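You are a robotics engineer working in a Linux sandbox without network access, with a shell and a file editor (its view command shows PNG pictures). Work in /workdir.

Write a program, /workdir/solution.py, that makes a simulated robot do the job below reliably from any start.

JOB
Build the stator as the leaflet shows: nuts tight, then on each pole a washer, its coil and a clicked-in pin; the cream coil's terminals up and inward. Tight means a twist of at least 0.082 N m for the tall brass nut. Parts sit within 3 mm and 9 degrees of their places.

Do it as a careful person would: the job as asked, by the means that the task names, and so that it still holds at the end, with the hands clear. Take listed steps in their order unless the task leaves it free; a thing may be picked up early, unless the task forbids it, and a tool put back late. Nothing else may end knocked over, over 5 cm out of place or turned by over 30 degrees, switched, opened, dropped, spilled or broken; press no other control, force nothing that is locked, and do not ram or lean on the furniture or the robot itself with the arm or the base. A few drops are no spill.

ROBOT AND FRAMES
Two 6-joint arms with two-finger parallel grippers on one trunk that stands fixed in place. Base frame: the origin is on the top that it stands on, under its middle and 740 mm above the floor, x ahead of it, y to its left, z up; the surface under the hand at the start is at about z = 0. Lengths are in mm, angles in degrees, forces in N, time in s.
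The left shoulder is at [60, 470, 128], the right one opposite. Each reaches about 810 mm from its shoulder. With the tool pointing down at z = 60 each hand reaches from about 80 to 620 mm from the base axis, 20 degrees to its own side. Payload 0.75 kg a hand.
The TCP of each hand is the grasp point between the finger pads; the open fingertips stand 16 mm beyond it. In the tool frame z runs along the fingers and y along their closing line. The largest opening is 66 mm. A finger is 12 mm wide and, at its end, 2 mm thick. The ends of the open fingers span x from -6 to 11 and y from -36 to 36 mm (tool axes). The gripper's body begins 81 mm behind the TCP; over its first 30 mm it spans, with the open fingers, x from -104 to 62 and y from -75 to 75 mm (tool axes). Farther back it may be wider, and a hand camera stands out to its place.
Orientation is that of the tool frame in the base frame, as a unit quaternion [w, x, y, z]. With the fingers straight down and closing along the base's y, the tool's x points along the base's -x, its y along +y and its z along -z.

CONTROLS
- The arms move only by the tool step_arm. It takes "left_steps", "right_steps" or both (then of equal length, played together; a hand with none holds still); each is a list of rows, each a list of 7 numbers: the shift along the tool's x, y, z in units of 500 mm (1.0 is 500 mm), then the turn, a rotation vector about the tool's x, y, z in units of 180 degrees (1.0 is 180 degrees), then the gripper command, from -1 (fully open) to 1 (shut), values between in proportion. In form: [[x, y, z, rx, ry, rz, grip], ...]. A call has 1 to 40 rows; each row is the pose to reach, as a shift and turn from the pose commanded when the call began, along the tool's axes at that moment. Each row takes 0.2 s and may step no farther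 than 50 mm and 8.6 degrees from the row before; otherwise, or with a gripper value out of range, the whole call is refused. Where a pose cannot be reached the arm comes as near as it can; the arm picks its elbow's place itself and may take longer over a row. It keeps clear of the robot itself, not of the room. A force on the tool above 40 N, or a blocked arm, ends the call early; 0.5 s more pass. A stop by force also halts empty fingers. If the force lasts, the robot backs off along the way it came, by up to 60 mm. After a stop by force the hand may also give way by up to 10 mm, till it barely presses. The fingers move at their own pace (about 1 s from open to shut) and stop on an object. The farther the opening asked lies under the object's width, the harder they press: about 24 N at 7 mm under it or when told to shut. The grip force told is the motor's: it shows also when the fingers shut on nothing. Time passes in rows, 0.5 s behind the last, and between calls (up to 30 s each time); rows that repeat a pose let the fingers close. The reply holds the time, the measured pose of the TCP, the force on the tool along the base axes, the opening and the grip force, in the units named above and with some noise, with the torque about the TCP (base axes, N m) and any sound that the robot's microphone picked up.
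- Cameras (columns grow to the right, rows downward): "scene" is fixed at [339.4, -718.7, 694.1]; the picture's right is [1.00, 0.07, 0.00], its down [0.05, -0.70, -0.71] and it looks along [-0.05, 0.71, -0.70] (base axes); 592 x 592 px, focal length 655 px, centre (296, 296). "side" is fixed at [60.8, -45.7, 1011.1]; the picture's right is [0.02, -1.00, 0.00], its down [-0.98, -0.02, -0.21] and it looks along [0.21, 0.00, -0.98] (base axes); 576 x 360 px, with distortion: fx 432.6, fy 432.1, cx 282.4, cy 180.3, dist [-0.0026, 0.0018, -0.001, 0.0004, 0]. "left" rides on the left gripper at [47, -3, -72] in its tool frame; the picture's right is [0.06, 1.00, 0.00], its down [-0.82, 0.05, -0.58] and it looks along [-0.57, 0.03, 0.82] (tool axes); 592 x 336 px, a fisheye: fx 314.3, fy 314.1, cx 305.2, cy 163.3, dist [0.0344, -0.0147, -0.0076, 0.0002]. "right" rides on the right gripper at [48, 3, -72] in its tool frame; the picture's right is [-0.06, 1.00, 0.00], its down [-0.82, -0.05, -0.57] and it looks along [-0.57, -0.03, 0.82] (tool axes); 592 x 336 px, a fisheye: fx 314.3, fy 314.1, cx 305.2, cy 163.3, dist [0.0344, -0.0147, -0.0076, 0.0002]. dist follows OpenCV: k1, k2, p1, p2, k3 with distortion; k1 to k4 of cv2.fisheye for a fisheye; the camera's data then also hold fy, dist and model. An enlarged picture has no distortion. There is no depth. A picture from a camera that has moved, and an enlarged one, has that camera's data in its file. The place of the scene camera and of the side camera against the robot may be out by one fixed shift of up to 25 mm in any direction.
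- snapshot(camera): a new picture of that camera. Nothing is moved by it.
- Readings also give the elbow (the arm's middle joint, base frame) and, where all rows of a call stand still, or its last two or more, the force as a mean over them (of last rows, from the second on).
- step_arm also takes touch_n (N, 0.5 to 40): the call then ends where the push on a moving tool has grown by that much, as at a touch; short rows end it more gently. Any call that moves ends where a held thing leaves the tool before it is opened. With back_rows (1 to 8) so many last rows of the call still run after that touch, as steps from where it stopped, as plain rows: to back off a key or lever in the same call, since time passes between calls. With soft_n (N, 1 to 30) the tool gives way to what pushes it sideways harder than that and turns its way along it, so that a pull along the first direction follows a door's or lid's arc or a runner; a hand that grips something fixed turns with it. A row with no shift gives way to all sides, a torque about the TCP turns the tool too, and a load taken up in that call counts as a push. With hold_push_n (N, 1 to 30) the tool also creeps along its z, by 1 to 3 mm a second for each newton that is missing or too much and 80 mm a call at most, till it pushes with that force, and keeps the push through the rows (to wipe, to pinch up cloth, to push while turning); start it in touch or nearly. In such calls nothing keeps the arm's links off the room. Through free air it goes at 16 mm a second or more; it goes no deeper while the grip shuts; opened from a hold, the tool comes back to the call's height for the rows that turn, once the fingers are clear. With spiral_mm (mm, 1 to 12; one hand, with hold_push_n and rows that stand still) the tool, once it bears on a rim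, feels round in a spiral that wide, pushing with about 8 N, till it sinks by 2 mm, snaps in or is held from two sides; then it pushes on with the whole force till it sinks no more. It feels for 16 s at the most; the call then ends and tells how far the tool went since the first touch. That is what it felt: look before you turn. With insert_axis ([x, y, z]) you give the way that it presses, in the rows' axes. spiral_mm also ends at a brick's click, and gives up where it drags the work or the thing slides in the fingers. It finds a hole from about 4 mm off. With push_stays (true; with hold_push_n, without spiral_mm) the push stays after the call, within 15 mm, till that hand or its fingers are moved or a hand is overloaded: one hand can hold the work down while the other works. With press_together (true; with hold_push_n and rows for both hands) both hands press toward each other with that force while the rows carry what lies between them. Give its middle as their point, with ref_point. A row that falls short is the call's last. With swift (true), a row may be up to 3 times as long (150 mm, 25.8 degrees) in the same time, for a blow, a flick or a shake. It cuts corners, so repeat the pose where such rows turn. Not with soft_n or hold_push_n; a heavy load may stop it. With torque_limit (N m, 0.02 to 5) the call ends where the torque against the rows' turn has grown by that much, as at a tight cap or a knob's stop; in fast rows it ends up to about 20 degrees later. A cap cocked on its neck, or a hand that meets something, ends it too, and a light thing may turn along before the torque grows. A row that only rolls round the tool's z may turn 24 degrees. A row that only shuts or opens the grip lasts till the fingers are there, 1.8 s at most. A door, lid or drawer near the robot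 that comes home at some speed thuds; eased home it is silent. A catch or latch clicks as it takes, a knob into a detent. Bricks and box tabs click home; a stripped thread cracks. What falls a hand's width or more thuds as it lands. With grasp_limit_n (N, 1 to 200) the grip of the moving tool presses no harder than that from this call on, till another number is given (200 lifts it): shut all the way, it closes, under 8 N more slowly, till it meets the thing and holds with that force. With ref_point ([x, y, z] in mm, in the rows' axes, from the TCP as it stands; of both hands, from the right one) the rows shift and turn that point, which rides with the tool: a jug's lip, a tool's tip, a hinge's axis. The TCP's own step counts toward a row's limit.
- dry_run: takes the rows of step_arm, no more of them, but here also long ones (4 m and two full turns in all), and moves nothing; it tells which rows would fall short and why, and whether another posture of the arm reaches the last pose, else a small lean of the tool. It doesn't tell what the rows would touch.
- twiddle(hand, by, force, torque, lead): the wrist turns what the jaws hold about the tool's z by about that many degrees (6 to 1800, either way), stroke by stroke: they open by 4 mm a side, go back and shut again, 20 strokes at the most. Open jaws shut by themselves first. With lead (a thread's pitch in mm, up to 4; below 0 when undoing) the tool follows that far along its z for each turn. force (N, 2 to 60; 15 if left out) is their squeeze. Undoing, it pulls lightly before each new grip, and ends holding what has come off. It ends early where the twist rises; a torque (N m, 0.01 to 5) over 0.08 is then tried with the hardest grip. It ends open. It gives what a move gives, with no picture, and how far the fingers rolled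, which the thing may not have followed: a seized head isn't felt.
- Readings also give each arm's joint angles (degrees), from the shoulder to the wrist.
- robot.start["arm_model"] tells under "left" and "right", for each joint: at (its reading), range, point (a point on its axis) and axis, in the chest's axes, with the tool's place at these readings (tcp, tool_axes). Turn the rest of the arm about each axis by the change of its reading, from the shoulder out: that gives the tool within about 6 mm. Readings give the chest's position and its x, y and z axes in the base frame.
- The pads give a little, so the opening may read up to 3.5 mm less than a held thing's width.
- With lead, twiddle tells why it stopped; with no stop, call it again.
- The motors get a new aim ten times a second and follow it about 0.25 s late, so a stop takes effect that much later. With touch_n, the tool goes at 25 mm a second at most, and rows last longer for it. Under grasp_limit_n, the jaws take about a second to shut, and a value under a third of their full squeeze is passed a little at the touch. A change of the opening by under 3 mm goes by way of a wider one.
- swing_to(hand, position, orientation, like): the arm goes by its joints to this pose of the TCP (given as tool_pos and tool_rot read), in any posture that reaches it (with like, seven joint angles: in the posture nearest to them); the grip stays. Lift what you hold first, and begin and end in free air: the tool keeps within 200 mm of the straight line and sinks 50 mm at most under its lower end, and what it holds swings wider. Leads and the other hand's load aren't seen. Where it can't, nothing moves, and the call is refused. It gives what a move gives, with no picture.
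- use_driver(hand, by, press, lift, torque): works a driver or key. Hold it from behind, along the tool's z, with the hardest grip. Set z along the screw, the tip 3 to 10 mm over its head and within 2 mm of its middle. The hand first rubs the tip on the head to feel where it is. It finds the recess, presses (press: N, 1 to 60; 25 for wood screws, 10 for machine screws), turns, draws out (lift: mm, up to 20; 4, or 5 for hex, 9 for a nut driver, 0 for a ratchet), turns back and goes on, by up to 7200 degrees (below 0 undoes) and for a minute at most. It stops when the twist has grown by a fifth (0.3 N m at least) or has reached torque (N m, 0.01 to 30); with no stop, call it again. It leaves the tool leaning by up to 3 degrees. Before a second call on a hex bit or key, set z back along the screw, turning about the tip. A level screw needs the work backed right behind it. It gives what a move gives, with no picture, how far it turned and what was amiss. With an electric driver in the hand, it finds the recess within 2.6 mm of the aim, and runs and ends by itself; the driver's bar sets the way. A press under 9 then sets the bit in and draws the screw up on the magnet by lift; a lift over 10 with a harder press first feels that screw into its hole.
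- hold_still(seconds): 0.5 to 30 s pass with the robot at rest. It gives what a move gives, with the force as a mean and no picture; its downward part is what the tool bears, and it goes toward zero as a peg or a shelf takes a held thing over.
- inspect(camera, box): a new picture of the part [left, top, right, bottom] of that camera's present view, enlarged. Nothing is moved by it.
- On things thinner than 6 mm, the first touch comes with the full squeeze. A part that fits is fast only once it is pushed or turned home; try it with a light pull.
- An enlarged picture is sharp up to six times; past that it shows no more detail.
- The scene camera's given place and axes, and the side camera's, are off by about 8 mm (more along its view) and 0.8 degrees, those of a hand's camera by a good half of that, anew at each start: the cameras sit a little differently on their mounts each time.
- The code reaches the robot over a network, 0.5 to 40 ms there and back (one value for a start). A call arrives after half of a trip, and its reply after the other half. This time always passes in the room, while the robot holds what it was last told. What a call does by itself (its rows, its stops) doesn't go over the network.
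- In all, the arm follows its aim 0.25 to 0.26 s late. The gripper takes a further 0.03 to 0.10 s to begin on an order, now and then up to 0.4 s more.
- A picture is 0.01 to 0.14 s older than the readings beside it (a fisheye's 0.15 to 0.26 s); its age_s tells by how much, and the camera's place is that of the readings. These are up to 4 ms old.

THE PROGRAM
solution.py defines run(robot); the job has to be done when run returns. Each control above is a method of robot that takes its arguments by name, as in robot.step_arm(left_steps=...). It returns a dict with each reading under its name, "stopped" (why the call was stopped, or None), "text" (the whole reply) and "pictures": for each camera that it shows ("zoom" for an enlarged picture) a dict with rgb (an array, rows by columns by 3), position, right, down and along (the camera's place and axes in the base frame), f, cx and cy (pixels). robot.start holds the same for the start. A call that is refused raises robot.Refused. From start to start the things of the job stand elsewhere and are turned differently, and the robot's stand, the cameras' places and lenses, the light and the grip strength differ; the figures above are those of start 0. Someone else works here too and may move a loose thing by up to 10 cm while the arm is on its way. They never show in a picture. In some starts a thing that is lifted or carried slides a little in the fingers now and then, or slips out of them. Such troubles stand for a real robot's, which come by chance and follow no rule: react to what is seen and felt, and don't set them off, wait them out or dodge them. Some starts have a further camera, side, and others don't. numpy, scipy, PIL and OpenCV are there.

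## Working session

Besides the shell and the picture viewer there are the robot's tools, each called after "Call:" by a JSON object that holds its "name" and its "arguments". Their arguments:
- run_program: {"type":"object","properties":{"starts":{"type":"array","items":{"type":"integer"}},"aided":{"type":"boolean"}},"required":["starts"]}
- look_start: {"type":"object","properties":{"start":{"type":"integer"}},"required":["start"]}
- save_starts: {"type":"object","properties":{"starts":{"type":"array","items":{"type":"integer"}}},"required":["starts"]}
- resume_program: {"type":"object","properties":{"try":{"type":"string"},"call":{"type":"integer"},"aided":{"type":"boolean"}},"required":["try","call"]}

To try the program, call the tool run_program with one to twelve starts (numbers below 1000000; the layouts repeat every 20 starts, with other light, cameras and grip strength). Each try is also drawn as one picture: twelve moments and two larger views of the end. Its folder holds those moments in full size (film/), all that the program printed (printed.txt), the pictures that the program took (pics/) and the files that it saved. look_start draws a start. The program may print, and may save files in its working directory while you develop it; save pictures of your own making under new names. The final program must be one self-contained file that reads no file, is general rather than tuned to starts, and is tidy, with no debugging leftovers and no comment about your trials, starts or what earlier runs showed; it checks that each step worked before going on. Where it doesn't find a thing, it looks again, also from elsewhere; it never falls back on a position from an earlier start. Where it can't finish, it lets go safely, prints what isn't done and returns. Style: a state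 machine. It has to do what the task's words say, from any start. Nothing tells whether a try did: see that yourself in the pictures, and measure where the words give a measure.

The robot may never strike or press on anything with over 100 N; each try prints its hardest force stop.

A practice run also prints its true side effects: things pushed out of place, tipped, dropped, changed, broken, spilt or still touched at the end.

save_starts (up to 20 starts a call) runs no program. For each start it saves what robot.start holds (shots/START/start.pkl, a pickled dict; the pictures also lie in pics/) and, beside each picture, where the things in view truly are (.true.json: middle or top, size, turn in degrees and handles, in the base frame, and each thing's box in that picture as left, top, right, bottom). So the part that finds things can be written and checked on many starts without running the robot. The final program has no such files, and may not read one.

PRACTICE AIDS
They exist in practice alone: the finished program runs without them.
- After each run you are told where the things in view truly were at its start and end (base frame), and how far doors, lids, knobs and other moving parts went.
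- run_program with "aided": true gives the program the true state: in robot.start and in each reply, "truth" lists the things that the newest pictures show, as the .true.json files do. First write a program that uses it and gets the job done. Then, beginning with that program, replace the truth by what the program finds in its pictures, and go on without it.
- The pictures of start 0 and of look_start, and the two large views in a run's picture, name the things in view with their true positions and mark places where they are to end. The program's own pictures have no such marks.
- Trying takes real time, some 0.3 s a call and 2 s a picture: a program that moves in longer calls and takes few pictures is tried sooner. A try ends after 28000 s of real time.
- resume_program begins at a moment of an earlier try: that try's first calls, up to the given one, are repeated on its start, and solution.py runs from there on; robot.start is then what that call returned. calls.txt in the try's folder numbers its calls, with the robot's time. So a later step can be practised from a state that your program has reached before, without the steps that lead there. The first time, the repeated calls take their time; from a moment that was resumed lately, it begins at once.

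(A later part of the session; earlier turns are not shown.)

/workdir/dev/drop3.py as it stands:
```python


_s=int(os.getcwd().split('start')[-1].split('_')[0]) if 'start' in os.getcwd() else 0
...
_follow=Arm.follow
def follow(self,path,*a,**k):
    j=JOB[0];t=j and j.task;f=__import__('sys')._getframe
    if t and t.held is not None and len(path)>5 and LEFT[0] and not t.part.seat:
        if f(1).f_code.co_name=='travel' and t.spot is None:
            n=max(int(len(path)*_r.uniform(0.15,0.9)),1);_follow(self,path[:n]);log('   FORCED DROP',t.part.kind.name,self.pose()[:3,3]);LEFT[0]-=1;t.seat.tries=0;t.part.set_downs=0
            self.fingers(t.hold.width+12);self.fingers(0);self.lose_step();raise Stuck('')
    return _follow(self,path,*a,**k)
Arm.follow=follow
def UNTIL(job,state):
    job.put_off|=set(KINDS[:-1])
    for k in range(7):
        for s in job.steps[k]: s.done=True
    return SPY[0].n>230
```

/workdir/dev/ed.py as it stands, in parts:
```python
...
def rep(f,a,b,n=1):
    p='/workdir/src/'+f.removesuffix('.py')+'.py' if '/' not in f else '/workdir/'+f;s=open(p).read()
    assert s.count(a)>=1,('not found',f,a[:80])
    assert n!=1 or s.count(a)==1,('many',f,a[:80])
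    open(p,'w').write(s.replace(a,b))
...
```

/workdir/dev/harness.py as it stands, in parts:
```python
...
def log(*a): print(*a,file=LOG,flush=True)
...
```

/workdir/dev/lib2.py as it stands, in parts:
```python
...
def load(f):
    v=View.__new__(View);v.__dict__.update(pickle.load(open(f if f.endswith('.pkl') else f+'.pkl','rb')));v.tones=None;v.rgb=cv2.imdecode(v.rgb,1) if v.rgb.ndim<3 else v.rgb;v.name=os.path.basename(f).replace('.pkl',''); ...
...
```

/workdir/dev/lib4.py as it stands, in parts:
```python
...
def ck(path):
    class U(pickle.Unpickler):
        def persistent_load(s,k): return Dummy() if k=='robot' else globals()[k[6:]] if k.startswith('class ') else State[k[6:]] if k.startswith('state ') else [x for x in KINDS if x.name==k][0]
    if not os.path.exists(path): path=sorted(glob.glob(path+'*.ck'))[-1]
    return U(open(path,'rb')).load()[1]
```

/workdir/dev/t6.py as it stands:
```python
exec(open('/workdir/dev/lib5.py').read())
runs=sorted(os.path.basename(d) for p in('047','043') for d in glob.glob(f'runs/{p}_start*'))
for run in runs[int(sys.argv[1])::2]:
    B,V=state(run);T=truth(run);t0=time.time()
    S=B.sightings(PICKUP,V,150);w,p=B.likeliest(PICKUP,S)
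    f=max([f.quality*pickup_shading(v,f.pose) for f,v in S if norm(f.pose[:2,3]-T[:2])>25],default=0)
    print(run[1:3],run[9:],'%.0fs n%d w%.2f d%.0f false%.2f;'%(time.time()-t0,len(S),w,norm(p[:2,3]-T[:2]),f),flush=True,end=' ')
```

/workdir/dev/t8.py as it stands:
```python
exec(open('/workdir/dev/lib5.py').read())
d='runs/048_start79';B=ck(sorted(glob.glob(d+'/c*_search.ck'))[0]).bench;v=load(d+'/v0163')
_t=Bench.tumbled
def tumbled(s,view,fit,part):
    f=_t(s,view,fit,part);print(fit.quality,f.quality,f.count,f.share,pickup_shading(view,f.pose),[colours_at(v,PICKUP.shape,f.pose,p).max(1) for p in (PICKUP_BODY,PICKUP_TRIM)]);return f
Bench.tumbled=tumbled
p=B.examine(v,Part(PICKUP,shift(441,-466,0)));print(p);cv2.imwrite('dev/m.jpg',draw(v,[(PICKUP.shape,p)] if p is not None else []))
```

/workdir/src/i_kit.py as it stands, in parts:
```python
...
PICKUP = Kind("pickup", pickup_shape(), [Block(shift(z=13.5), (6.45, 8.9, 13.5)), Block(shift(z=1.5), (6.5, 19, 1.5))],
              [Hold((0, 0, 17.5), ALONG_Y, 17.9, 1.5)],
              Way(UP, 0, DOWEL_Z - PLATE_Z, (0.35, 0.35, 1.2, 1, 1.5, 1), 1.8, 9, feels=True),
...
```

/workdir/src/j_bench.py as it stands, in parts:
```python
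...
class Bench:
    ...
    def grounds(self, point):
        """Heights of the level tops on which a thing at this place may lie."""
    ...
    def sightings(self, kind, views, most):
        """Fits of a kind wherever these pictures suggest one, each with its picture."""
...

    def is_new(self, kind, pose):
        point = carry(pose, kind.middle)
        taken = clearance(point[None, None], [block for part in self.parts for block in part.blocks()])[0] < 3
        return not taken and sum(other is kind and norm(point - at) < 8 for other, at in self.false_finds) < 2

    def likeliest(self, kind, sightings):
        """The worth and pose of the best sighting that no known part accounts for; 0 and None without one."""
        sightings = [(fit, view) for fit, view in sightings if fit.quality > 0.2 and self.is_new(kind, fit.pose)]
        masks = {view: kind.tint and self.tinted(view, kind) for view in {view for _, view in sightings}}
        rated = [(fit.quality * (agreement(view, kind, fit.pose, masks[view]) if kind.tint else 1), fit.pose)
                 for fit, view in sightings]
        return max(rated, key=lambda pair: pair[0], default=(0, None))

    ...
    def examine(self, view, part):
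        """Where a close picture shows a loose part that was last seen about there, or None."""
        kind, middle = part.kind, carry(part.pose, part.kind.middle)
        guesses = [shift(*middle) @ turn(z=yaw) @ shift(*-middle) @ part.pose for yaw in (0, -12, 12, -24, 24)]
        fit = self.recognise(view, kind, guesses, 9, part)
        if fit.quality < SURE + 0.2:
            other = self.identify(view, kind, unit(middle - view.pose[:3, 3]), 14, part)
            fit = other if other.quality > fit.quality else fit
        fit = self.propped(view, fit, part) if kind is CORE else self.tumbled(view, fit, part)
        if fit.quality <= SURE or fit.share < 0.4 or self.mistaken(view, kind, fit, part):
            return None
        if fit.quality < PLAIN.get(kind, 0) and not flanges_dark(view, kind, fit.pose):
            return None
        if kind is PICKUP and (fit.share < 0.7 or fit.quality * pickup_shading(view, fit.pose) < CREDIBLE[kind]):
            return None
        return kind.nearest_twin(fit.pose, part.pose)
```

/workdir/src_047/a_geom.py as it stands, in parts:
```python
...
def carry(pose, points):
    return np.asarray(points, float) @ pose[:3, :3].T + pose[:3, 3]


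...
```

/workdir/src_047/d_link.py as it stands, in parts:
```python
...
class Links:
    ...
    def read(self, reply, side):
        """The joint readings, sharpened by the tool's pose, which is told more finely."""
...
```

```bash
cd /workdir; sed -i "s/048_start79/048_start34/; s/v0163/v0220/; s/shift(441,-466,0)/shift(239,-166,0)/; s/PICKUP_TRIM)/PICKUP_FOOT)/" dev/t8.py; grep -B1 "v220" runs/048_start34/log.txt; python dev/t8.py
```

```text
   likeliest pickup 219 0.77 [ 238.86 -163.61    5.82]
   examine v220 q0.72 n238/1 None None
0.7812104750414343 0.7812104750414343 155 1.0 1.0 [array([ 86.,  82.,  81.,  82.,  84., 119., 154.,  77.,  82., 129., 108.,  66.,  83.,  81.,  83.,  82.,  79.,  82.,  85.,  83., 120.,  68., 121., 130.,  69.,  73.,  77.,  78.,  79.,  81., 134., 128.,
        96.,  73.]), array([ 48.,  52.,  44., 136., 136., 132., 135., 105., 116., 129., 129., 130.])]
[[   1.      0.     -0.01  239.23]
 [  -0.      1.     -0.   -165.73]
 [   0.01    0.      1.     -0.04]
 [   0.      0.      0.      1.  ]]
```

View /workdir/dev/m.jpg

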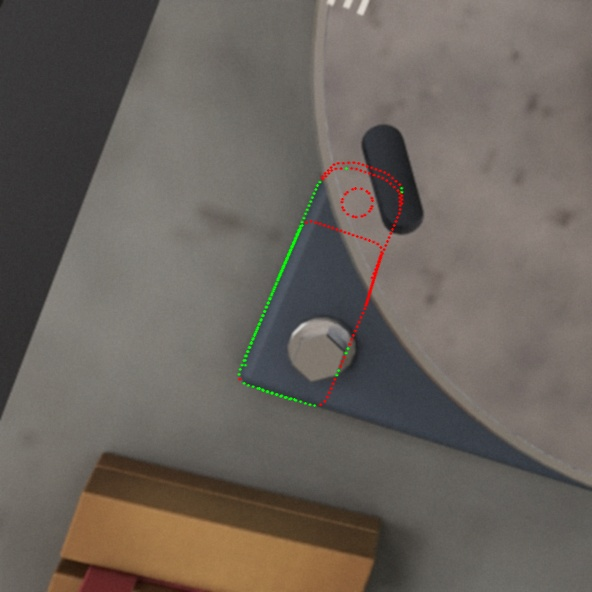

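```bash
cd /workdir; grep -n "BASE_Z" src/e_parts.py | head -2; python - <<'E'
import sys;sys.path.insert(0,'/workdir/dev')
from ed import *
rep('j_bench','''(fit.share < 0.7 or''','''(fit.count < 260 or''')
rep('j_bench','''        return not taken and sum(''','''        taken |= kind is PICKUP and carry(pose, kind.corners)[:, 2].min() < min(self.grounds(point)) - 3
        return not taken and sum(''')
rep('j_bench','''    def is_new(self, kind, pose):
''','''    def is_new(self, kind, pose):
        """Whether there is room for a part at this pose, and it has not twice been sought there in vain."""
''')
E
awk 'length>120' src/*.py; cat > dev/t10.py <<'E'
exec(open('/workdir/dev/lib5.py').read())
import re
for d in sorted(glob.glob('runs/048_start*'))[int(sys.argv[1])::2]:
    L=open(d+'/log.txt').read();out=[]
    B=ck(sorted(glob.glob(d+'/c*_search.ck'))[0]).bench;B.parts=[p for p in B.parts if p.kind is not PICKUP]
    for m in list(re.finditer(r'likeliest pickup (\d+) ([\d.]+)',L)):
        if float(m[2])>0.45 and len(out)<14:
            w,p=B.likeliest(PICKUP,B.sightings(PICKUP,[load(d+'/v%04d'%int(m[1]))],26));out.append('%s:%s>%.2f%s'%(m[1],m[2],w,'(%.0f,%.0f)'%tuple(p[:2,3]) if w else ''))
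    print(d,' '.join(out),flush=True)
E
time ( (python dev/t10.py 0; python dev/t6.py 0) > dev/o1.txt 2>&1 & (python dev/t10.py 1; python dev/t6.py 1) > dev/o2.txt 2>&1; wait); cat dev/o1.txt dev/o2.txt; sh dev/mk.sh dev/drop3.py
```

```text
5:BASE_Z, PLATE_Z, BOSS_Z, CORE_Z, HUB_Z, STUD_Z, DOWEL_Z = 5.8, 25.2, 41.2, 54.0, 54.6, 62.7, 33.2
27:    shape.loft(oblong(60.1, 82), [(0, 0), (BASE_Z - 1, 0), (BASE_Z, 1)], creases=[0, 0, 0], sides=False)
runs/048_start34 71:0.77>0.77(171,-184) 92:0.75>0.75(448,-164) 95:0.65>0.65(449,-163) 98:0.61>0.61(449,-163) 101:0.62>0.62(449,-164) 104:0.61>0.61(448,-164) 107:0.62>0.62(449,-164) 124:0.62>0.62(484,-153) 135:0.46>0.59(436,-509) 144:0.50>0.50(330,-528) 207:0.46>0.59(444,-164) 219:0.77>0.72(445,-162) 271:0.75>0.75(239,-164) 350:0.54>0.58(239,-44)
runs/048_start79 65:0.70>0.70(240,-115) 70:0.79>0.79(240,-116) 162:0.68>0.00 223:0.46>0.48(360,175) 360:0.56>0.00
43 21 2s n4 w0.89 d3 false0.00; 43 24 2s n6 w0.92 d6 false0.54; 43 26 1s n1 w0.90 d6 false0.00; 43 31 11s n37 w0.86 d2 false0.32; 47 72 1s n2 w0.76 d2 false0.07; 47 74 1s n4 w0.75 d5 false0.22; 47 76 1s n2 w0.87 d4 false0.00; 47 78 1s n3 w0.79 d3 false0.00; 47 80 15s n49 w0.86 d4 false0.39; 47 84 2s n8 w0.81 d7 false0.35; runs/048_start68 91:0.57>0.65(129,-143) 96:0.78>0.78(129,-144) 111:0.56>0.60(332,-265) 114:0.69>0.69(331,-266) 117:0.68>0.68(331,-266) 177:0.68>0.68(331,-267)
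runs/048_start90 72:0.86>0.86(86,-168) 86:0.81>0.81(230,-135) 91:0.79>0.79(230,-136) 96:0.78>0.78(231,-136)
43 23 9s n30 w0.80 d7 false0.34; 43 25 1s n2 w0.86 d8 false0.00; 43 29 2s n7 w0.89 d3 false0.51; 43 36 1s n2 w0.92 d2 false0.09; 47 73 2s n7 w0.77 d4 false0.18; 47 75 3s n12 w0.86 d6 false0.23; 47 77 1s n6 w0.90 d5 false0.13; 47 79 0s n2 w0.90 d3 false0.10; 47 81 2s n8 w0.82 d6 false0.00; 47 90 11s n41 w0.76 d0 false0.31; real	1m31.229s
user	2m17.607s
sys	0m0.789s
```

```bash
cd /workdir && ls dev src && cat dev/final.sh && cat dev/mk.sh && wc -l src/*.py && cat dev/drop3.py
```

```text
dev:
R0.pkl
R1.pkl
Ra.pkl
Rb.pkl
all.py
an_fric.py
bench_044_start60.pkl
bench_044_start61.pkl
bench_044_start62.pkl
bench_044_start63.pkl
bench_044_start64.pkl
bench_044_start65.pkl
bench_044_start66.pkl
cache_044_start60.pkl
cache_044_start61.pkl
cache_044_start62.pkl
cache_044_start63.pkl
cache_044_start64.pkl
cache_044_start65.pkl
cache_044_start66.pkl
cache_044_start67.pkl
cache_044_start68.pkl
cache_044_start69.pkl
cache_044_start70.pkl
cache_044_start71.pkl
cache_047_start72.pkl
cache_047_start73.pkl
cache_047_start74.pkl
cache_047_start75.pkl
cache_047_start76.pkl
cache_047_start77.pkl
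cache_047_start78.pkl
cache_047_start79.pkl
cache_047_start80.pkl
cache_047_start81.pkl
cache_047_start84.pkl
cache_047_start90.pkl
common.py
cs.py
drop.py
drop2.py
drop3.py
e1.py
e2.py
e3.py
ed.py
ends.py
exp2.py
exp_base.py
exp_c.py
exp_cal.py
exp_core.py
exp_core2.py
exp_fric.py
exp_geo.py
exp_m.py
exp_nut.py
exp_nut2.py
exp_nut3.py
exp_p.py
exp_p2.py
exp_rep.py
exp_s.py
exp_settle.py
exp_w.py
feat.py
final.sh
final_044.py
final_047.py
harness.py
kin0.py
lib.py
lib2.py
lib3.py
lib4.py
lib5.py
m.jpg
m2.jpg
m_047_start79.jpg
m_047_start90.jpg
mk.sh
models0.py
mont.py
o1.txt
o2.txt
opt.py
qs.py
repress.py
rx.py
seg.sh
slips.py
sol_041.py
sum.py
t1.py
t10.py
t11.py
t12.py
t13.py
t14.py
t15.py
t16.py
t17.py
t2.py
t3.py
t4.py
t5.py
t6.py
t7.py
t8.py
t9.py
u1.py
u2.py
u3.py
u4.py
v1.py
v2.py
w1.py
w10.py
w10b.py
w11.py
w12.py
w13.py
w14.py
w15.py
w16.py
w17.py
w18.py
w18_0.pkl
w18_1.pkl
w19.py
w2.py
w20.py
w3.py
w4.py
w5.py
w6.py
w7.py
w8.py
w9.py
wide.py
x1.py
x2.py
x3.py
x4.py

src:
a_geom.py
b_shape.py
c_view.py
d_link.py
e_parts.py
f_arm.py
g_room.py
h_sight.py
i_kit.py
j_bench.py
k_plan.py
m_job.py
cd /workdir; cat src/[a-z]_*.py | sed -e :a -e '/^\n*$/{$d;N;ba' -e '}' > solution.py
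cd /workdir; cat src/[a-z]_*.py dev/harness.py "$@" > solution.py
    87 src/a_geom.py
   114 src/b_shape.py
   229 src/c_view.py
    84 src/d_link.py
   120 src/e_parts.py
   227 src/f_arm.py
   175 src/g_room.py
    83 src/h_sight.py
   154 src/i_kit.py
   355 src/j_bench.py
   200 src/k_plan.py
   613 src/m_job.py
  2441 total


_s=int(os.getcwd().split('start')[-1].split('_')[0]) if 'start' in os.getcwd() else 0
_r=np.random.default_rng(_s);LEFT=[2];MOST_TROUBLES=40
_follow=Arm.follow
def follow(self,path,*a,**k):
    j=JOB[0];t=j and j.task;f=__import__('sys')._getframe
    if t and t.held is not None and len(path)>5 and LEFT[0] and not t.part.seat:
        if f(1).f_code.co_name=='travel' and t.spot is None:
            n=max(int(len(path)*_r.uniform(0.15,0.9)),1);_follow(self,path[:n]);log('   FORCED DROP',t.part.kind.name,self.pose()[:3,3]);LEFT[0]-=1;t.seat.tries=0;t.part.set_downs=0
            self.fingers(t.hold.width+12);self.fingers(0);self.lose_step();raise Stuck('')
    return _follow(self,path,*a,**k)
Arm.follow=follow
def UNTIL(job,state):
    job.put_off|=set(KINDS[:-1])
    for k in range(7):
        for s in job.steps[k]: s.done=True
    return SPY[0].n>230
```

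```bash
cd /workdir && cat src/i_kit.py
```

```text
# ---------------------------------------------------------------------------------------------
# The kinds of part: how each looks, rests, is held and goes in. Then the steps of the leaflet.
# ---------------------------------------------------------------------------------------------

OUTWARD = np.array([1.0, 0.0, 0.0])
ALONG_X, ALONG_Y, ALONG_Z, ANY_TILT = turn(z=90), EYE, turn(x=90), np.arange(0, 360, 7.5)


class Hold:
    """A point of a part between the pads, the closing line, the width there and how deep the point lies.
    It has a grip for each tilt about that line and each side of the camera. A hold with a use serves
    only for that, on the seat. One that scrapes needs the fingertips down on the table."""

    def __init__(self, point, line, width, depth, cost=0.0, beside=PAD[0], use=None, scrapes=False,
                 tilts=ANY_TILT, sides=(0, 180)):
        self.width, self.cost, self.use, self.scrapes = width, cost, use, scrapes
        self.grips = [shift(*point) @ line @ turn(z=side) @ turn(y=tilt) @ shift(-beside, 0, depth - FINGER_Z)
                      for side in sides for tilt in tilts]


class Way:
    """How a part goes to its seat: against `out`, led by its point `tip`, engaged over the last `entry` mm.
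    aim: the slack in mm and degrees where it enters; home: how many mm short it may stay; push: N at the end;
    engaged: mm after which it stays on by itself; feels: whether it may feel for its hole."""

    def __init__(self, out, tip, entry, aim, home, push, engaged=2.5, feels=False):
        self.out, self.tip, self.entry, self.aim = out, -tip * out, entry, aim
        self.home, self.push, self.engaged, self.feels = home, push, engaged, feels

    def at(self, seat, depth):
        return seat @ shift(*depth * self.out)


class Kind:
    """rests: poses on a level support, the usual one first; it can be set down in those of `stands`.
    tint: ranges of hue, saturation and brightness; turns and flips: its symmetries."""

    def __init__(self, name, shape, blocks, holds, way, rests, stands, tint,
                 turns=1, flips=False, lookalikes=1, weight=0.0):
        self.name, self.shape, self.blocks, self.way = name, shape, blocks, way
        self.rests, self.stands, self.tint, self.weight = rests, [rests[k] for k in stands], tint, weight
        self.twins = np.array([turn(z=360 * k / turns) @ turn(x=180 * flip)
                               for flip in range(1 + flips) for k in range(turns)])
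        self.lookalikes = [turn(z=360 * k / lookalikes) for k in range(1, lookalikes)]
        self.corners = np.vstack([block.corners() for block in blocks])
        self.middle = blocks[0].pose[:3, 3] if len(blocks) < 3 else np.zeros(3)
        self.size = norm(self.corners - self.middle).max()
        pairs = [(grip, hold) for hold in holds for grip in hold.grips
                 if clearance(carry(grip, finger_points(hold.width + 2.5))[None], blocks)[0] > 0.3]
        self.grips, self.holds = np.array([grip for grip, _ in pairs]), [hold for _, hold in pairs]

    def stances(self, rest, step):
        """The rest turned in steps about the upright, but for turns that look the same."""
        poses = []
        for yaw in np.arange(0, 360, step):
            pose = turn(z=yaw) @ rest
            if not any(np.abs(other @ self.twins - pose).max((1, 2)).min() < 1e-6 for other in poses):
                poses.append(pose)
        return poses

    def nearest_twin(self, pose, like):
        poses = pose @ self.twins
        return poses[(poses[:, :3, :3] * like[:3, :3]).sum((1, 2)).argmax()]


class Part:
    """snug: a nut that bears, or a pin that has clicked; fast: nothing more is needed to make it stay."""

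    def __init__(self, kind, pose):
        self.kind, self.pose, self.seat = kind, pose, None
        self.set_downs, self.fast, self.snug, self.twists = 0, kind not in (NUT, PIN), False, []

    def blocks(self):
        return [block.moved(self.pose) for block in self.kind.blocks]


class Seat:
    """A part's place, in the core's frame or else in the fixture's."""

    def __init__(self, kind, place, on_core=False):
        self.kind, self.place, self.on_core = kind, place, on_core
        self.part, self.done, self.tries = None, False, 0


def coil_kind(name, flange, winding, bulge, height, tint, terminals=False):
    blocks = [Block(EYE, (COIL_T / 2, 18.4, height))]
    rests = [shift(z=height), shift(z=COIL_T / 2) @ turn(y=-90), shift(z=18.5) @ turn(x=90)]
    if terminals:
        blocks.append(Block(shift(-8.8, 0, 18), (1.5, 9, 3.6)))
        rests += [shift(z=COIL_T / 2) @ turn(y=90), shift(z=18.5) @ turn(x=-90), shift(z=16.9) @ turn(y=158)]
    holds = [Hold((x, 0, 0), ALONG_Y, 37.0, 2.5) for x in (-2.5, 2.5)]
    holds += [Hold((0, 0, 0), ALONG_X, COIL_T, 1.5, 3), Hold((2.5, 0, 0), ALONG_Z, 2 * height, 2.5, 3)]
    return Kind(name, coil_shape(flange, winding, bulge, terminals), blocks, holds,
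                Way(OUTWARD, COIL_T / 2, 32.4, (1.5, 0.8, 0.45, 1.5, 2, 2), 0.9, 5, engaged=13),
                rests, range(5 if terminals else 2), tint,
                turns=2 - terminals, flips=not terminals, lookalikes=1 + terminals)


# The heavy core is held near its middle, with each finger nested in the corner between a pole and the hub.
CORE = Kind("core", core_shape(),
            [Block(turn(z=a) @ shift(x), (half, wide, 6))
             for a in POLES for x, half, wide in ((14, 14, 20.3), (45, 17, 9.55))],
            [Hold(carry(turn(z=a), (-18.5, 0, 2.75)), turn(z=a), width, 3.25, cost, tilts=[180 - lean], sides=[0])
             for a in POLES for lean, width, cost in ((7.5, 61.3, 0.6), (15, 62, 0), (22.5, 63, 0), (30, 64.3, 0.8))],
            Way(UP, 6, STUD_Z - POLE_Z + 6, (0.4, 0.4, 1.5, 0.7, 0.7, 0.8), 1.5, 3),
            [shift(z=6)], [0], None, lookalikes=5, weight=5.2)
NUT = Kind("nut", nut_shape(), [Block(turn(z=a), (6, 3.46, 6)) for a in (0, 60, 120)],
           [Hold((0, 0, 1), ALONG_X, 12.0, 2.5), Hold((0, 0, 0), ALONG_Y, 13.9, 1.5, 4),
            Hold((0, 0, 2), ALONG_X, 12.0, 3.5, beside=0, use="screw", tilts=[180]),
            Hold((0, 0, 0), ALONG_X, 12.0, 4.5, use="tighten", tilts=[180])],
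           Way(UP, 6, STUD_Z - CORE_Z, (0.45, 0.45, 1.3, 1.2, 1.2, 5), 1.5, 0, feels=True),
           [shift(z=6), shift(z=6) @ turn(y=90)], [0], ((33, 55), (0.42, 1), (0.2, 9)), turns=6, flips=True)
WASHER = Kind("washer", washer_shape(), [Block(EYE, (WASHER_T / 2, 17.3, 13.3))],
              [Hold((0, 0, z), ALONG_Y, 34.6, 2, z / 5) for z in (0, 3)]
              + [Hold((4.5, 0, 0), ALONG_Y, 34.6, 2, use="push")]
              + [Hold((0, 0, 0), ALONG_Y, 34.6, 0, 4, corner, scrapes=True, sides=[0],
                      tilts=90 + way * np.arange(30, 60, 7.5)) for corner, way in ((8, -1), (-2, 1))],
              Way(OUTWARD, WASHER_T / 2, POLE_TIP - POLE_ROOT, (1.5, 0.8, 0.45, 1.5, 2, 2), 2.3, 3, engaged=8),
              [shift(z=18.5), shift(z=WASHER_T / 2) @ turn(y=90)], [1],
              ((-25, 12), (0.33, 1), (0.15, 9)), turns=2, flips=True)
CREAM = coil_kind("cream coil", (18.0, 14.4), (18.6, 14.6), 0.9, 14.45, ((27, 58), (0.09, 0.33), (0.85, 9)), True)
COPPER = coil_kind("copper coil", (18.5, 14.8), (17.95, 14.2), 0.0, 14.95, ((13, 27), (0.42, 1), (0.25, 9)))
GREEN = coil_kind("green coil", (18.45, 14.7), (18.6, 15.15), 1.25, 15.1, ((100, 170), (0.3, 1), (0.15, 9)))
PIN = Kind("pin", pin_shape(), [post(6, 0, PIN_HEAD), post(2, -PIN_SHANK, 0)],
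           [Hold((0, 0, 5.3), ALONG_Y, 12.0, 1.5), Hold((0, 0, 7), ALONG_Y, 12.0, 1, 1),
            Hold((0, 0, -7), ALONG_Y, 4.0, 1.5, 2, tilts=range(-45, 46, 15)),
            Hold((0, 0, PIN_HEAD), ALONG_Y, 0.0, -1.8, use="push", tilts=(172.5, 180, 187.5))],
           Way(UP, PIN_SHANK, PIN_SHANK, (0.35, 0.35, 1.2, 1.5, 1.5, 5), 1.5, 22, feels=True),
           [shift(z=PIN_SHANK), shift(z=6) @ turn(y=90), shift(z=PIN_HEAD) @ turn(x=180)], [1, 2],
           ((37, 58), (0.5, 1), (0.3, 9)), turns=24)
PICKUP = Kind("pickup", pickup_shape(), [Block(shift(z=13.5), (6.45, 8.9, 13.5)), Block(shift(z=1.5), (6.5, 19, 1.5))],
              [Hold((0, 0, 17.5), ALONG_Y, 17.9, 1.5)],
              Way(UP, 0, DOWEL_Z - PLATE_Z, (0.35, 0.35, 1.2, 1, 1.5, 1), 1.8, 9, feels=True),
              [EYE, shift(z=6.5) @ turn(y=90)], [0, 1], ((-180, 180), (0, 0.4), (0, 0.78)), turns=2)
KINDS = [GREEN, COPPER, WASHER, CREAM, NUT, PIN, CORE, PICKUP]
COILS = (CREAM, COPPER, GREEN)
RIVALS = {NUT: PIN, PIN: NUT}  # alike in colour and size


def leaflet_steps():
    def on_poles(kind, poles, radius, height=0.0):
        return [Seat(kind, turn(z=angle) @ shift(radius, 0, height), on_core=True) for angle in poles]

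    coil_radius = POLE_ROOT + WASHER_T + COIL_T / 2
    return [[Seat(CORE, shift(z=POLE_Z))],
            [Seat(NUT, turn(z=angle) @ shift(STUD_RADIUS, 0, CORE_Z + 6)) for angle in STUDS],
            on_poles(WASHER, POLES, POLE_ROOT + WASHER_T / 2),
            on_poles(CREAM, POLES[:1], coil_radius),
            on_poles(COPPER, POLES[1:3], coil_radius),
            on_poles(GREEN, POLES[3:], coil_radius),
            on_poles(PIN, POLES, PIN_RADIUS, 6),
            [Seat(PICKUP, shift(DOWEL_RADIUS, 0, PLATE_Z))]]
```

```bash
cd /workdir && cat src/j_bench.py
```

```text
# ---------------------------------------------------------------------------------------------
# The bench: what is known to stand on it, and how things are found in pictures.
# ---------------------------------------------------------------------------------------------

LEAFLET_HALF, LEAFLET_LEAN, RACK_Z = 215.0, 25.0, 13.0
WOOD = ((24, 38), (0.3, 1), (0.35, 9))
SURE = 0.5  # share of a shape's edges that must be seen for it to count as found
PLAIN = {CREAM: 0.8, COPPER: 0.74}  # below this share, bare metal or wood may pass for these coils
CREDIBLE = {PICKUP: 0.63}  # shadows and other dark things may reach a higher share than SURE
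THICKNESS = {WASHER: 0, PICKUP: 5}  # mm that a patch of a kind's tint is wide at least, if not 2
ATTITUDES = [frame(rot) for rot in Rotation.random(350, 0).as_matrix()]
FLANGES = np.vstack([carry(SIDEWAYS @ shift(z=side * x), np.pad(share * oblong(18.2, 14.6, 5.75), ((0, 0), (0, 1))))
                     for share, x in ((0.97, 8.8), (0.8, 9.5)) for side in (1, -1)])
PICKUP_BODY = np.vstack([lattice((-4, 0, 4), (-6, -2, 2, 6), [27]), lattice((-6.45, 6.45), (-6, 6), range(8, 24, 5)),
                         lattice((-4, 4), (-8.95, 8.95), range(8, 24, 5))])
PICKUP_FOOT = np.array([(*point, 3) for y in (-14, 14) for point in circle(3.7, 0, y, 12)])
PICKUP_TRIM = np.vstack([lattice((-6.6, 6.6), range(-12, 13, 6), [1.5]), lattice((-6.6, 6.6), (-1, 1), (18.7, 20.7))])


def leaning(foot, half):
    """A board that leans away from the robot on this foot line."""
    return Block(foot @ turn(y=LEAFLET_LEAN) @ shift(50, 0, 170), (50, half, 170))


def resting(pose, about=None, shifts=(1.5, 1.5, 0.8), turns=(1.5, 1.5, 4)):
    """The doubt about a pose that lies level: in the room's axes, about its origin or another point."""
    return spread(shifts, turns, inv(pose) @ shift(*(pose[:3, 3] if about is None else about)))


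def within(tones, tint):
    return np.all([(tones[..., k] >= low) & (tones[..., k] <= high) for k, (low, high) in enumerate(tint)], 0)


def chart(views, layer, xs, ys, z):
    """A map at the height z of some layer of the pictures, each cell from the one that sees it most steeply."""
    cells = np.stack(np.broadcast_arrays(xs[:, None], ys, z), -1).astype(float)
    best, out = np.zeros(cells.shape[:2]), np.zeros(cells.shape[:2], np.float32)
    for view in views:
        pixels = view.pixels(cells)
        steep = view.shows(pixels, 15) * unit(view.pose[:3, 3] - cells)[..., 2]
        values = layer(view, lambda image: cv2.remap(np.float32(image), np.float32(pixels), None, cv2.INTER_LINEAR))
        out, best = np.where(steep > best, values, out), np.maximum(steep, best)
    return out


def blobs(view, kind, mask):
    """The patches in a mask that are about a kind's size: how well each is seen, and its ray in the room."""
    scale = view.f[0] / view.pose[2, 3]
    mask = cv2.morphologyEx(mask, cv2.MORPH_OPEN, np.ones((int(THICKNESS.get(kind, 2) * scale) + 1,) * 2, np.uint8))
    mask = cv2.morphologyEx(mask, cv2.MORPH_CLOSE, np.ones((int(3 * scale) + 1,) * 2, np.uint8))
    _, _, boxes, middles = cv2.connectedComponentsWithStats(mask)
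    for box, middle in zip(boxes[1:], middles[1:]):
        ray = view.pose[:3, :3] @ view.rays(middle)
        area = box[4] / (ray[2] * scale * kind.size) ** 2
        whole = view.shows(middle + lattice((-1, 1), (-1, 1)) * kind.size * scale * 0.5).mean()
        if 0.05 < area < 5 and whole > 0.5:
            yield -ray[2] * whole * min(area, 0.5) ** 0.3, ray


def colours_at(view, shape, pose, points, margin=0.4):
    """The picture's colours at those points of a shape's frame that it shows."""
    pixels = view.pixels(carry(pose, points[~shape.hides(carry(inv(pose), view.pose[:3, 3]), points, margin)]))
    columns, rows = np.round(pixels[view.shows(pixels)]).astype(int).T
    return view.rgb[rows, columns].astype(float)


def pickup_shading(view, pose):
    """Up to 1, as a pickup at this pose has a body darker than the table round it and than its own metal:
    the top of its foot if it stands, else that foot's rim and the stud on its side."""
    ring = carry(inv(pose), np.pad(circle(32, *carry(pose, PICKUP.middle)[:2]), ((0, 0), (0, 1))))
    body, metal, table = (colours_at(view, PICKUP.shape, pose, points) + 1
                          for points in (PICKUP_BODY, PICKUP_FOOT if pose[2, 2] > 0.7 else PICKUP_TRIM, ring))
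    if min(len(body) / 2, len(metal), len(table)) < 4:
        return 0.0
    contrast = np.min([np.median(table, 0), np.median(metal, 0)] / np.percentile(body, 70, 0))
    return np.clip((contrast - 1) / 0.25, 0, 1)


def agreement(view, kind, pose, mask):
    """Up to 1, as a mask is set within the part's outline and clear round it."""
    if kind is PICKUP:
        return pickup_shading(view, pose)
    inside = np.zeros_like(mask)
    cv2.fillConvexPoly(inside, cv2.convexHull(np.int32(view.pixels(carry(pose, kind.shape.samples[::3, :3])))), 1)
    around = cv2.dilate(inside, np.ones((int(5 * view.f[0] / view.pose[2, 3]) * 2 + 1,) * 2, np.uint8)) > inside
    contrast = mask[inside > 0].sum() / (inside.sum() + 1) - 1.5 * mask[around].sum() / (around.sum() + 1)
    side_on = 1 - (unit(pose[:3, 3] - view.pose[:3, 3]) @ pose[:3, 0]) ** 2  # a coil's flange hides its winding
    usual = 0.2 if kind is WASHER else 0.4 * max(side_on, 0.3) if kind in COILS else 0.4
    return np.clip(0.3 + contrast / usual, 0, 1)


def best_lookalike(view, kind, fit, blockers):
    """The best of a fit and its turns that look nearly the same."""
    others = [locate(view, kind.shape, [fit.pose @ twin], spread(0.7, 1), 0, blockers) for twin in kind.lookalikes]
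    return max([fit] + others, key=lambda fit: fit.quality)


def flanges_dark(view, kind, pose):
    """Whether the picture is darker than the table, and not brown, where a coil at this pose has its flanges."""
    colours = colours_at(view, kind.shape, pose, FLANGES, 0.7)
    dark, brown = colours.max(1) < 0.92 * np.median(view.rgb.max(2)), colours[:, 2] < 0.75 * colours[:, 0] - 4
    return dark.sum() > 0.7 * len(colours) and brown.sum() < 0.35 * len(colours)


class Bench:
    def __init__(self, arms):
        self.arms, self.parts, self.racks, self.false_finds, self.hints = arms, [], [], [], {}
        self.fixture, self.core, self.clutter = None, None, 75.0
        self.leaflet, self.boards = None, [leaning(shift(400), 900)]

    def seat_pose(self, seat):
        return (self.core.pose if seat.on_core else self.fixture) @ seat.place

    def furniture(self):
        fixture = [] if self.fixture is None else [block.moved(self.fixture) for block in FIXTURE_BLOCKS]
        return TRUNK + self.boards + self.racks + fixture

    def blocks(self, skip=None):
        return self.furniture() + [block for part in self.parts if part is not skip for block in part.blocks()]

    def blockers(self, point, skip=None, reach=65.0):
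        """The shapes that may hide something near a point."""
        shapes = [(part.kind.shape, part.pose) for part in self.parts
                  if part is not skip and norm(part.pose[:3, 3] - point) < part.kind.size + reach]
        for rack in self.racks:
            if rack.distance(point) < 10:
                slab = Shape(1)
                slab.solid(oblong(*rack.half[:2]), -rack.half[2], rack.half[2])
                shapes.append((slab, rack.pose))
        return shapes + [(FIXTURE, self.fixture)] * int(norm(self.fixture[:3, 3] - point) < 140)

    def grounds(self, point):
        """Heights of the level tops on which a thing at this place may lie."""
        tops = self.racks + [block.moved(self.fixture) for block in FIXTURE_BLOCKS[:3]]
        tops += self.core.blocks() if self.core else []
        sure, maybe = 0.0, []
        for block in tops:
            top, off = block.pose[2, 3] + block.half[2], block.distance(np.r_[point[:2], block.pose[2, 3]])
            sure = max(sure, top) if off < -2 else sure
            maybe += [top] * int(off < 4)
        return [top for top in [0.0] + maybe if top >= sure]

    def find_leaflet(self, views):
        """Its foot is the long line behind the fixture at which the picture gets lighter."""
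        def rise(view, lookup):
            light = cv2.blur(lookup(np.log(view.rgb.mean(2) + 8)), (3, 3))
            return np.pad(np.clip(light[6:] - light[:-6], -0.2, 0.2), ((3, 3), (0, 0)))

        xs, ys = self.fixture[0, 3] + np.arange(66, 300, 2.0), self.fixture[1, 3] + np.arange(-400, 400, 2.0)
        rises, best = chart(views, rise, xs, ys, 3.0), 0.08
        for yaw in np.arange(-10, 10.5):
            rows = np.arange(len(xs))[:, None] - np.tan(yaw * RAD) * (np.arange(len(ys)) - len(ys) / 2)
            lines = cv2.blur(rises[np.clip(np.round(rows).astype(int), 0, len(xs) - 1), np.arange(len(ys))],
                             (int(LEAFLET_HALF - 5), 3), borderType=cv2.BORDER_CONSTANT)
            row, column = np.unravel_index(lines.argmax(), lines.shape)
            if lines.max() > best:
                best, self.leaflet = lines.max(), shift(xs[0] + 2 * rows[row, column], ys[column]) @ turn(z=yaw)
        if self.leaflet is not None:
            beyond = [leaning(shift(470, self.fixture[1, 3] + side * 730), 300) for side in (1, -1)]
            self.boards = [leaning(self.leaflet, LEAFLET_HALF), leaning(shift(680), 900), *beyond]

    def blind_spot(self, views):
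        """The middle of the largest stretch of open bench that none of these pictures shows well, or None."""
        cells = lattice(np.arange(40, 600, 8), self.fixture[1, 3] + np.arange(-350, 351, 8), [10])
        blocks = self.furniture() + [post(110, 0, 30, *arm.links.shoulder[:2]) for arm in self.arms]
        blind = np.min([block.distance(cells) for block in blocks], 0) > 0
        if self.leaflet is not None:
            blind &= carry(inv(self.leaflet), cells)[:, 0] < 20
        for view in views:
            blind &= ~view.shows(view.pixels(cells), 25) | (unit(view.pose[:3, 3] - cells)[:, 2] < 0.7)
        cells = cells[blind]
        return cells[(norm(cells - cells[:, None]) < 70).sum(1).argmax()] if len(cells) else None

    def find_racks(self, views):
        xs, ys = np.arange(0, 640, 2.0), self.fixture[1, 3] + np.arange(-420, 380, 2.0)
        wood = chart(views, lambda view, lookup: lookup(within(self.tones(view), WOOD)), xs, ys, RACK_Z) > 0.5
        wood = cv2.morphologyEx(np.uint8(wood), cv2.MORPH_CLOSE, np.ones((6, 6), np.uint8))
        wood = cv2.morphologyEx(wood, cv2.MORPH_OPEN, cv2.getStructuringElement(cv2.MORPH_ELLIPSE, (11, 11)))
        for contour in cv2.findContours(wood, cv2.RETR_EXTERNAL, cv2.CHAIN_APPROX_SIMPLE)[0]:
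            (column, row), (wide, long), angle = cv2.minAreaRect(contour)
            if max(wide, long) > 40:
                pose = shift(xs[0] + 2 * row, ys[0] + 2 * column, RACK_Z / 2) @ turn(z=-angle)
                self.racks.append(Block(pose, (long + 1, wide + 1, RACK_Z / 2)))

    def tones(self, view):
        """Hue, saturation and brightness against the table's own colour; brightness is -1 off the bench."""
        if view.tones is None:
            eye = view.pose[:3, 3]
            rays = view.rays(np.stack(np.meshgrid(*(np.arange(1, n, 3) for n in view.size)), -1)) @ view.pose[:3, :3].T
            points = eye + rays * (eye[2] / np.maximum(-rays[..., 2:], 0.05))
            bench = (np.abs(points[..., :2] - [320, self.fixture[1, 3]]) < [340, 480]).all(-1)
            for block in [post(110, -1, 1, *arm.links.shoulder[:2]) for arm in self.arms] + TRUNK[:1]:
                bench &= block.distance(points) > 0.1
            if self.leaflet is not None:
                back = inv(self.leaflet @ turn(y=LEAFLET_LEAN))
                start, ends = carry(back, eye), carry(back, points)
                hits = start + (ends - start) * (start[0] / np.minimum(start[0] - ends[..., :1], -1e-6))
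                bench &= (ends[..., 0] < 0) | (np.abs(hits[..., 1]) > LEAFLET_HALF)
            bench = view.free & (cv2.resize(np.uint8(bench), view.size.tolist()) > 0)
            image = cv2.GaussianBlur(view.rgb, (0, 0), 1).astype(np.float32)
            table = np.float32(np.median(image[bench | ~bench.any()], 0) + 1)
            view.tones = cv2.cvtColor(image / table, cv2.COLOR_RGB2HSV)
            view.tones[..., 0] = wrap(view.tones[..., 0])
            view.tones[~bench, 2] = -1
        return view.tones

    def tinted(self, view, kind):
        """Where a picture has a kind's tint and no known part accounts for it."""
        tones, scale = self.tones(view).copy(), view.f[0] / view.pose[2, 3]
        if kind is PICKUP:
            light = np.uint8(np.clip(np.abs(tones[..., 2]) * 100, 20, 255))
            around = cv2.medianBlur(light, min(int(25 * scale), 100) * 2 + 1)
            tones[..., 2] *= 100 / around
        mask = np.uint8(within(tones, kind.tint))
        for part in self.parts:
            for block in part.blocks() if part.kind is not CORE else ():
                corners = carry(inv(view.pose), Block(block.pose, block.half + 1.5).corners())
                if corners[:, 2].min() > 20:
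                    cv2.fillConvexPoly(mask, cv2.convexHull(np.int32(view.project(corners))), 0)
        return mask

    def recognise(self, view, kind, guesses, reach, skip=None):
        """The best fit of a kind near guesses that all lie level in the same way, told from its lookalikes."""
        blockers = self.blockers(guesses[0][:3, 3], skip)
        fit = locate(view, kind.shape, guesses, resting(guesses[0]), reach, blockers)
        return best_lookalike(view, kind, fit, blockers) if fit.quality > SURE - 0.15 else fit

    def propped(self, view, fit, skip=None):
        """A fit of the core, bettered if it rests with one side on something."""
        if fit.quality < SURE + 0.2:
            guesses = [fit.pose @ turn(z=way) @ shift(-55) @ turn(y=-tilt) @ shift(55) @ turn(z=-way)
                       for way in range(0, 360, 36) for tilt in (8, 16)]
            blockers = self.blockers(fit.pose[:3, 3], skip)
            near = locate(view, CORE.shape, guesses, spread(4, 4), 16, blockers, tries=5)
            fit = max(fit, best_lookalike(view, CORE, near, blockers), key=lambda fit: fit.quality)
        return fit

    def tumbled(self, view, fit, part):
        """A doubtful fit of a small part, bettered if it lies on a corner or leans on something."""
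        kind, middle = part.kind, carry(part.pose, part.kind.middle)
        if fit.quality < SURE + 0.15:
            blockers = self.blockers(middle, part)
            guesses = [shift(*middle) @ attitude @ shift(*-kind.middle) for attitude in ATTITUDES]
            near = locate(view, kind.shape, guesses, spread(4, 10), 12, blockers, tries=8)
            for flip in 180 * np.eye(4)[:, 1:]:
                guess = near.pose @ shift(*kind.middle) @ turn(*flip) @ shift(*-kind.middle)
                other = locate(view, kind.shape, [guess], spread(1, 2), 0, blockers)
                sound = other.count > 100 and carry(other.pose, kind.shape.samples[:, :3])[:, 2].min() > -4
                fit = other if sound and other.quality > max(fit.quality + 0.04, SURE + 0.1) else fit
        return fit

    def mistaken(self, view, kind, fit, skip=None):
        """Whether a rival kind suits the place of a doubtful fit better."""
        if kind not in RIVALS or not SURE - 0.1 < fit.quality < 0.85:
            return False
        ray = unit(carry(fit.pose, kind.middle) - view.pose[:3, 3])
        return self.identify(view, RIVALS[kind], ray, 5, skip).quality > fit.quality

    def identify(self, view, kind, ray, reach, skip=None):
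        """The best fit of a kind that rests somewhere along a ray; unusual rests count for less."""
        eye, best = view.pose[:3, 3], Fit(EYE)
        for k, rest in enumerate(kind.rests):
            for top in (0.0, BASE_Z, RACK_Z, PLATE_Z, BOSS_Z, CORE_Z):
                point = eye + ray * (top + carry(rest, kind.middle)[2] - eye[2]) / ray[2]
                in_slot = kind is WASHER and k == 0
                if top == 0 if in_slot else np.abs(np.array(self.grounds(point)) - top).min() < 2:
                    guesses = [shift(*(point - carry(pose, kind.middle))) @ pose for pose in kind.stances(rest, 15)]
                    fit = self.recognise(view, kind, guesses, reach, skip)
                    fit.quality *= 0.9 ** min(k, 2) * min(1.0, fit.share + 0.15)
                    best = fit if fit.quality > best.quality else best
            if best.quality > 0.8:
                break
        return best

    def sweep_for_core(self, view, close):
        view = view.around(view.size / 2, view.size)
        pixels = lattice(*[np.linspace(0.17, 0.83, 4) * size for size in view.size])
        rays = view.rays(pixels) @ view.pose[:3, :3].T
        points = view.pose[:3, 3] + rays * ((6 - view.pose[2, 3]) / np.minimum(rays[:, 2:], -0.3))
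        guesses = [shift(*point) @ turn(z=yaw) for point in points for yaw in np.arange(0, 72, 9)]
        fit = self.recognise(view, CORE, guesses, 60)
        return self.propped(view, fit) if close else fit

    def sightings(self, kind, views, most):
        """Fits of a kind wherever these pictures suggest one, each with its picture."""
        if kind is CORE:
            fits = [self.sweep_for_core(view, len(views) == 1) for view in views]
            return [(fit, view) for fit, view in zip(fits, views) if fit.share > 0.6]
        masks = {view: self.tinted(view, kind) for view in views}
        patches = [(worth, ray, view) for view in views for worth, ray in blobs(view, kind, masks[view])]
        sightings, sure = [], np.zeros((0, 3))
        for _, ray, view in sorted(patches, key=lambda patch: -patch[0])[:most]:
            if (norm(np.cross(sure - view.pose[:3, 3], ray)) > 0.7 * kind.size).all():
                pixel, scale = view.pixels(view.pose[:3, 3] + ray), view.f[0] / (view.pose[2, 3] - CORE_Z)
                near = view.around(pixel, scale * (1.6 * kind.size + 12))
                fit = self.identify(near, kind, ray, 0.45 * kind.size + 2)
                if self.mistaken(near, kind, fit):
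                    continue
                sightings.append((fit, view))
                if fit.quality * agreement(view, kind, fit.pose, masks[view]) > SURE + 0.22:
                    sure = np.vstack([sure, carry(fit.pose, kind.middle)])
                    if kind is PICKUP:
                        break
        return sightings

    def is_new(self, kind, pose):
        """Whether there is room for a part at this pose, and it has not twice been sought there in vain."""
        point = carry(pose, kind.middle)
        taken = clearance(point[None, None], [block for part in self.parts for block in part.blocks()])[0] < 3
        taken |= kind is PICKUP and carry(pose, kind.corners)[:, 2].min() < min(self.grounds(point)) - 3
        return not taken and sum(other is kind and norm(point - at) < 8 for other, at in self.false_finds) < 2

    def likeliest(self, kind, sightings):
        """The worth and pose of the best sighting that no known part accounts for; 0 and None without one."""
        sightings = [(fit, view) for fit, view in sightings if fit.quality > 0.2 and self.is_new(kind, fit.pose)]
        masks = {view: kind.tint and self.tinted(view, kind) for view in {view for _, view in sightings}}
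        rated = [(fit.quality * (agreement(view, kind, fit.pose, masks[view]) if kind.tint else 1), fit.pose)
                 for fit, view in sightings]
        return max(rated, key=lambda pair: pair[0], default=(0, None))

    def discover(self, kind, views, wanted):
        """Adds up to so many parts of a kind that these pictures show. A doubtful sighting is kept as a hint."""
        sightings = self.sightings(kind, views, 150 if kind is PICKUP else 10 * wanted + 16)
        for _ in range(wanted):
            worth, pose = self.likeliest(kind, sightings)
            if worth > CREDIBLE.get(kind, SURE):
                self.add(Part(kind, pose))
            elif worth:
                self.hints[kind] = pose[:3, 3]

    def add(self, part):
        """A washer that stands on edge near the table tells of a rack round its foot."""
        self.parts.append(part)
        foot = np.r_[part.pose[:2, 3], RACK_Z / 2]
        if part.kind is WASHER and abs(part.pose[2, 2]) > 0.9 and all(rack.distance(foot) > 0 for rack in self.racks):
            self.racks.append(Block(shift(*foot) @ turn(z=heading(part.pose[:, 0])), (17, 22, RACK_Z / 2)))

    def examine(self, view, part):
        """Where a close picture shows a loose part that was last seen about there, or None."""
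        kind, middle = part.kind, carry(part.pose, part.kind.middle)
        guesses = [shift(*middle) @ turn(z=yaw) @ shift(*-middle) @ part.pose for yaw in (0, -12, 12, -24, 24)]
        fit = self.recognise(view, kind, guesses, 9, part)
        if fit.quality < SURE + 0.2:
            other = self.identify(view, kind, unit(middle - view.pose[:3, 3]), 14, part)
            fit = other if other.quality > fit.quality else fit
        fit = self.propped(view, fit, part) if kind is CORE else self.tumbled(view, fit, part)
        if fit.quality <= SURE or fit.share < 0.4 or self.mistaken(view, kind, fit, part):
            return None
        if fit.quality < PLAIN.get(kind, 0) and not flanges_dark(view, kind, fit.pose):
            return None
        if kind is PICKUP and (fit.count < 260 or fit.quality * pickup_shading(view, fit.pose) < CREDIBLE[kind]):
            return None
        return kind.nearest_twin(fit.pose, part.pose)
```

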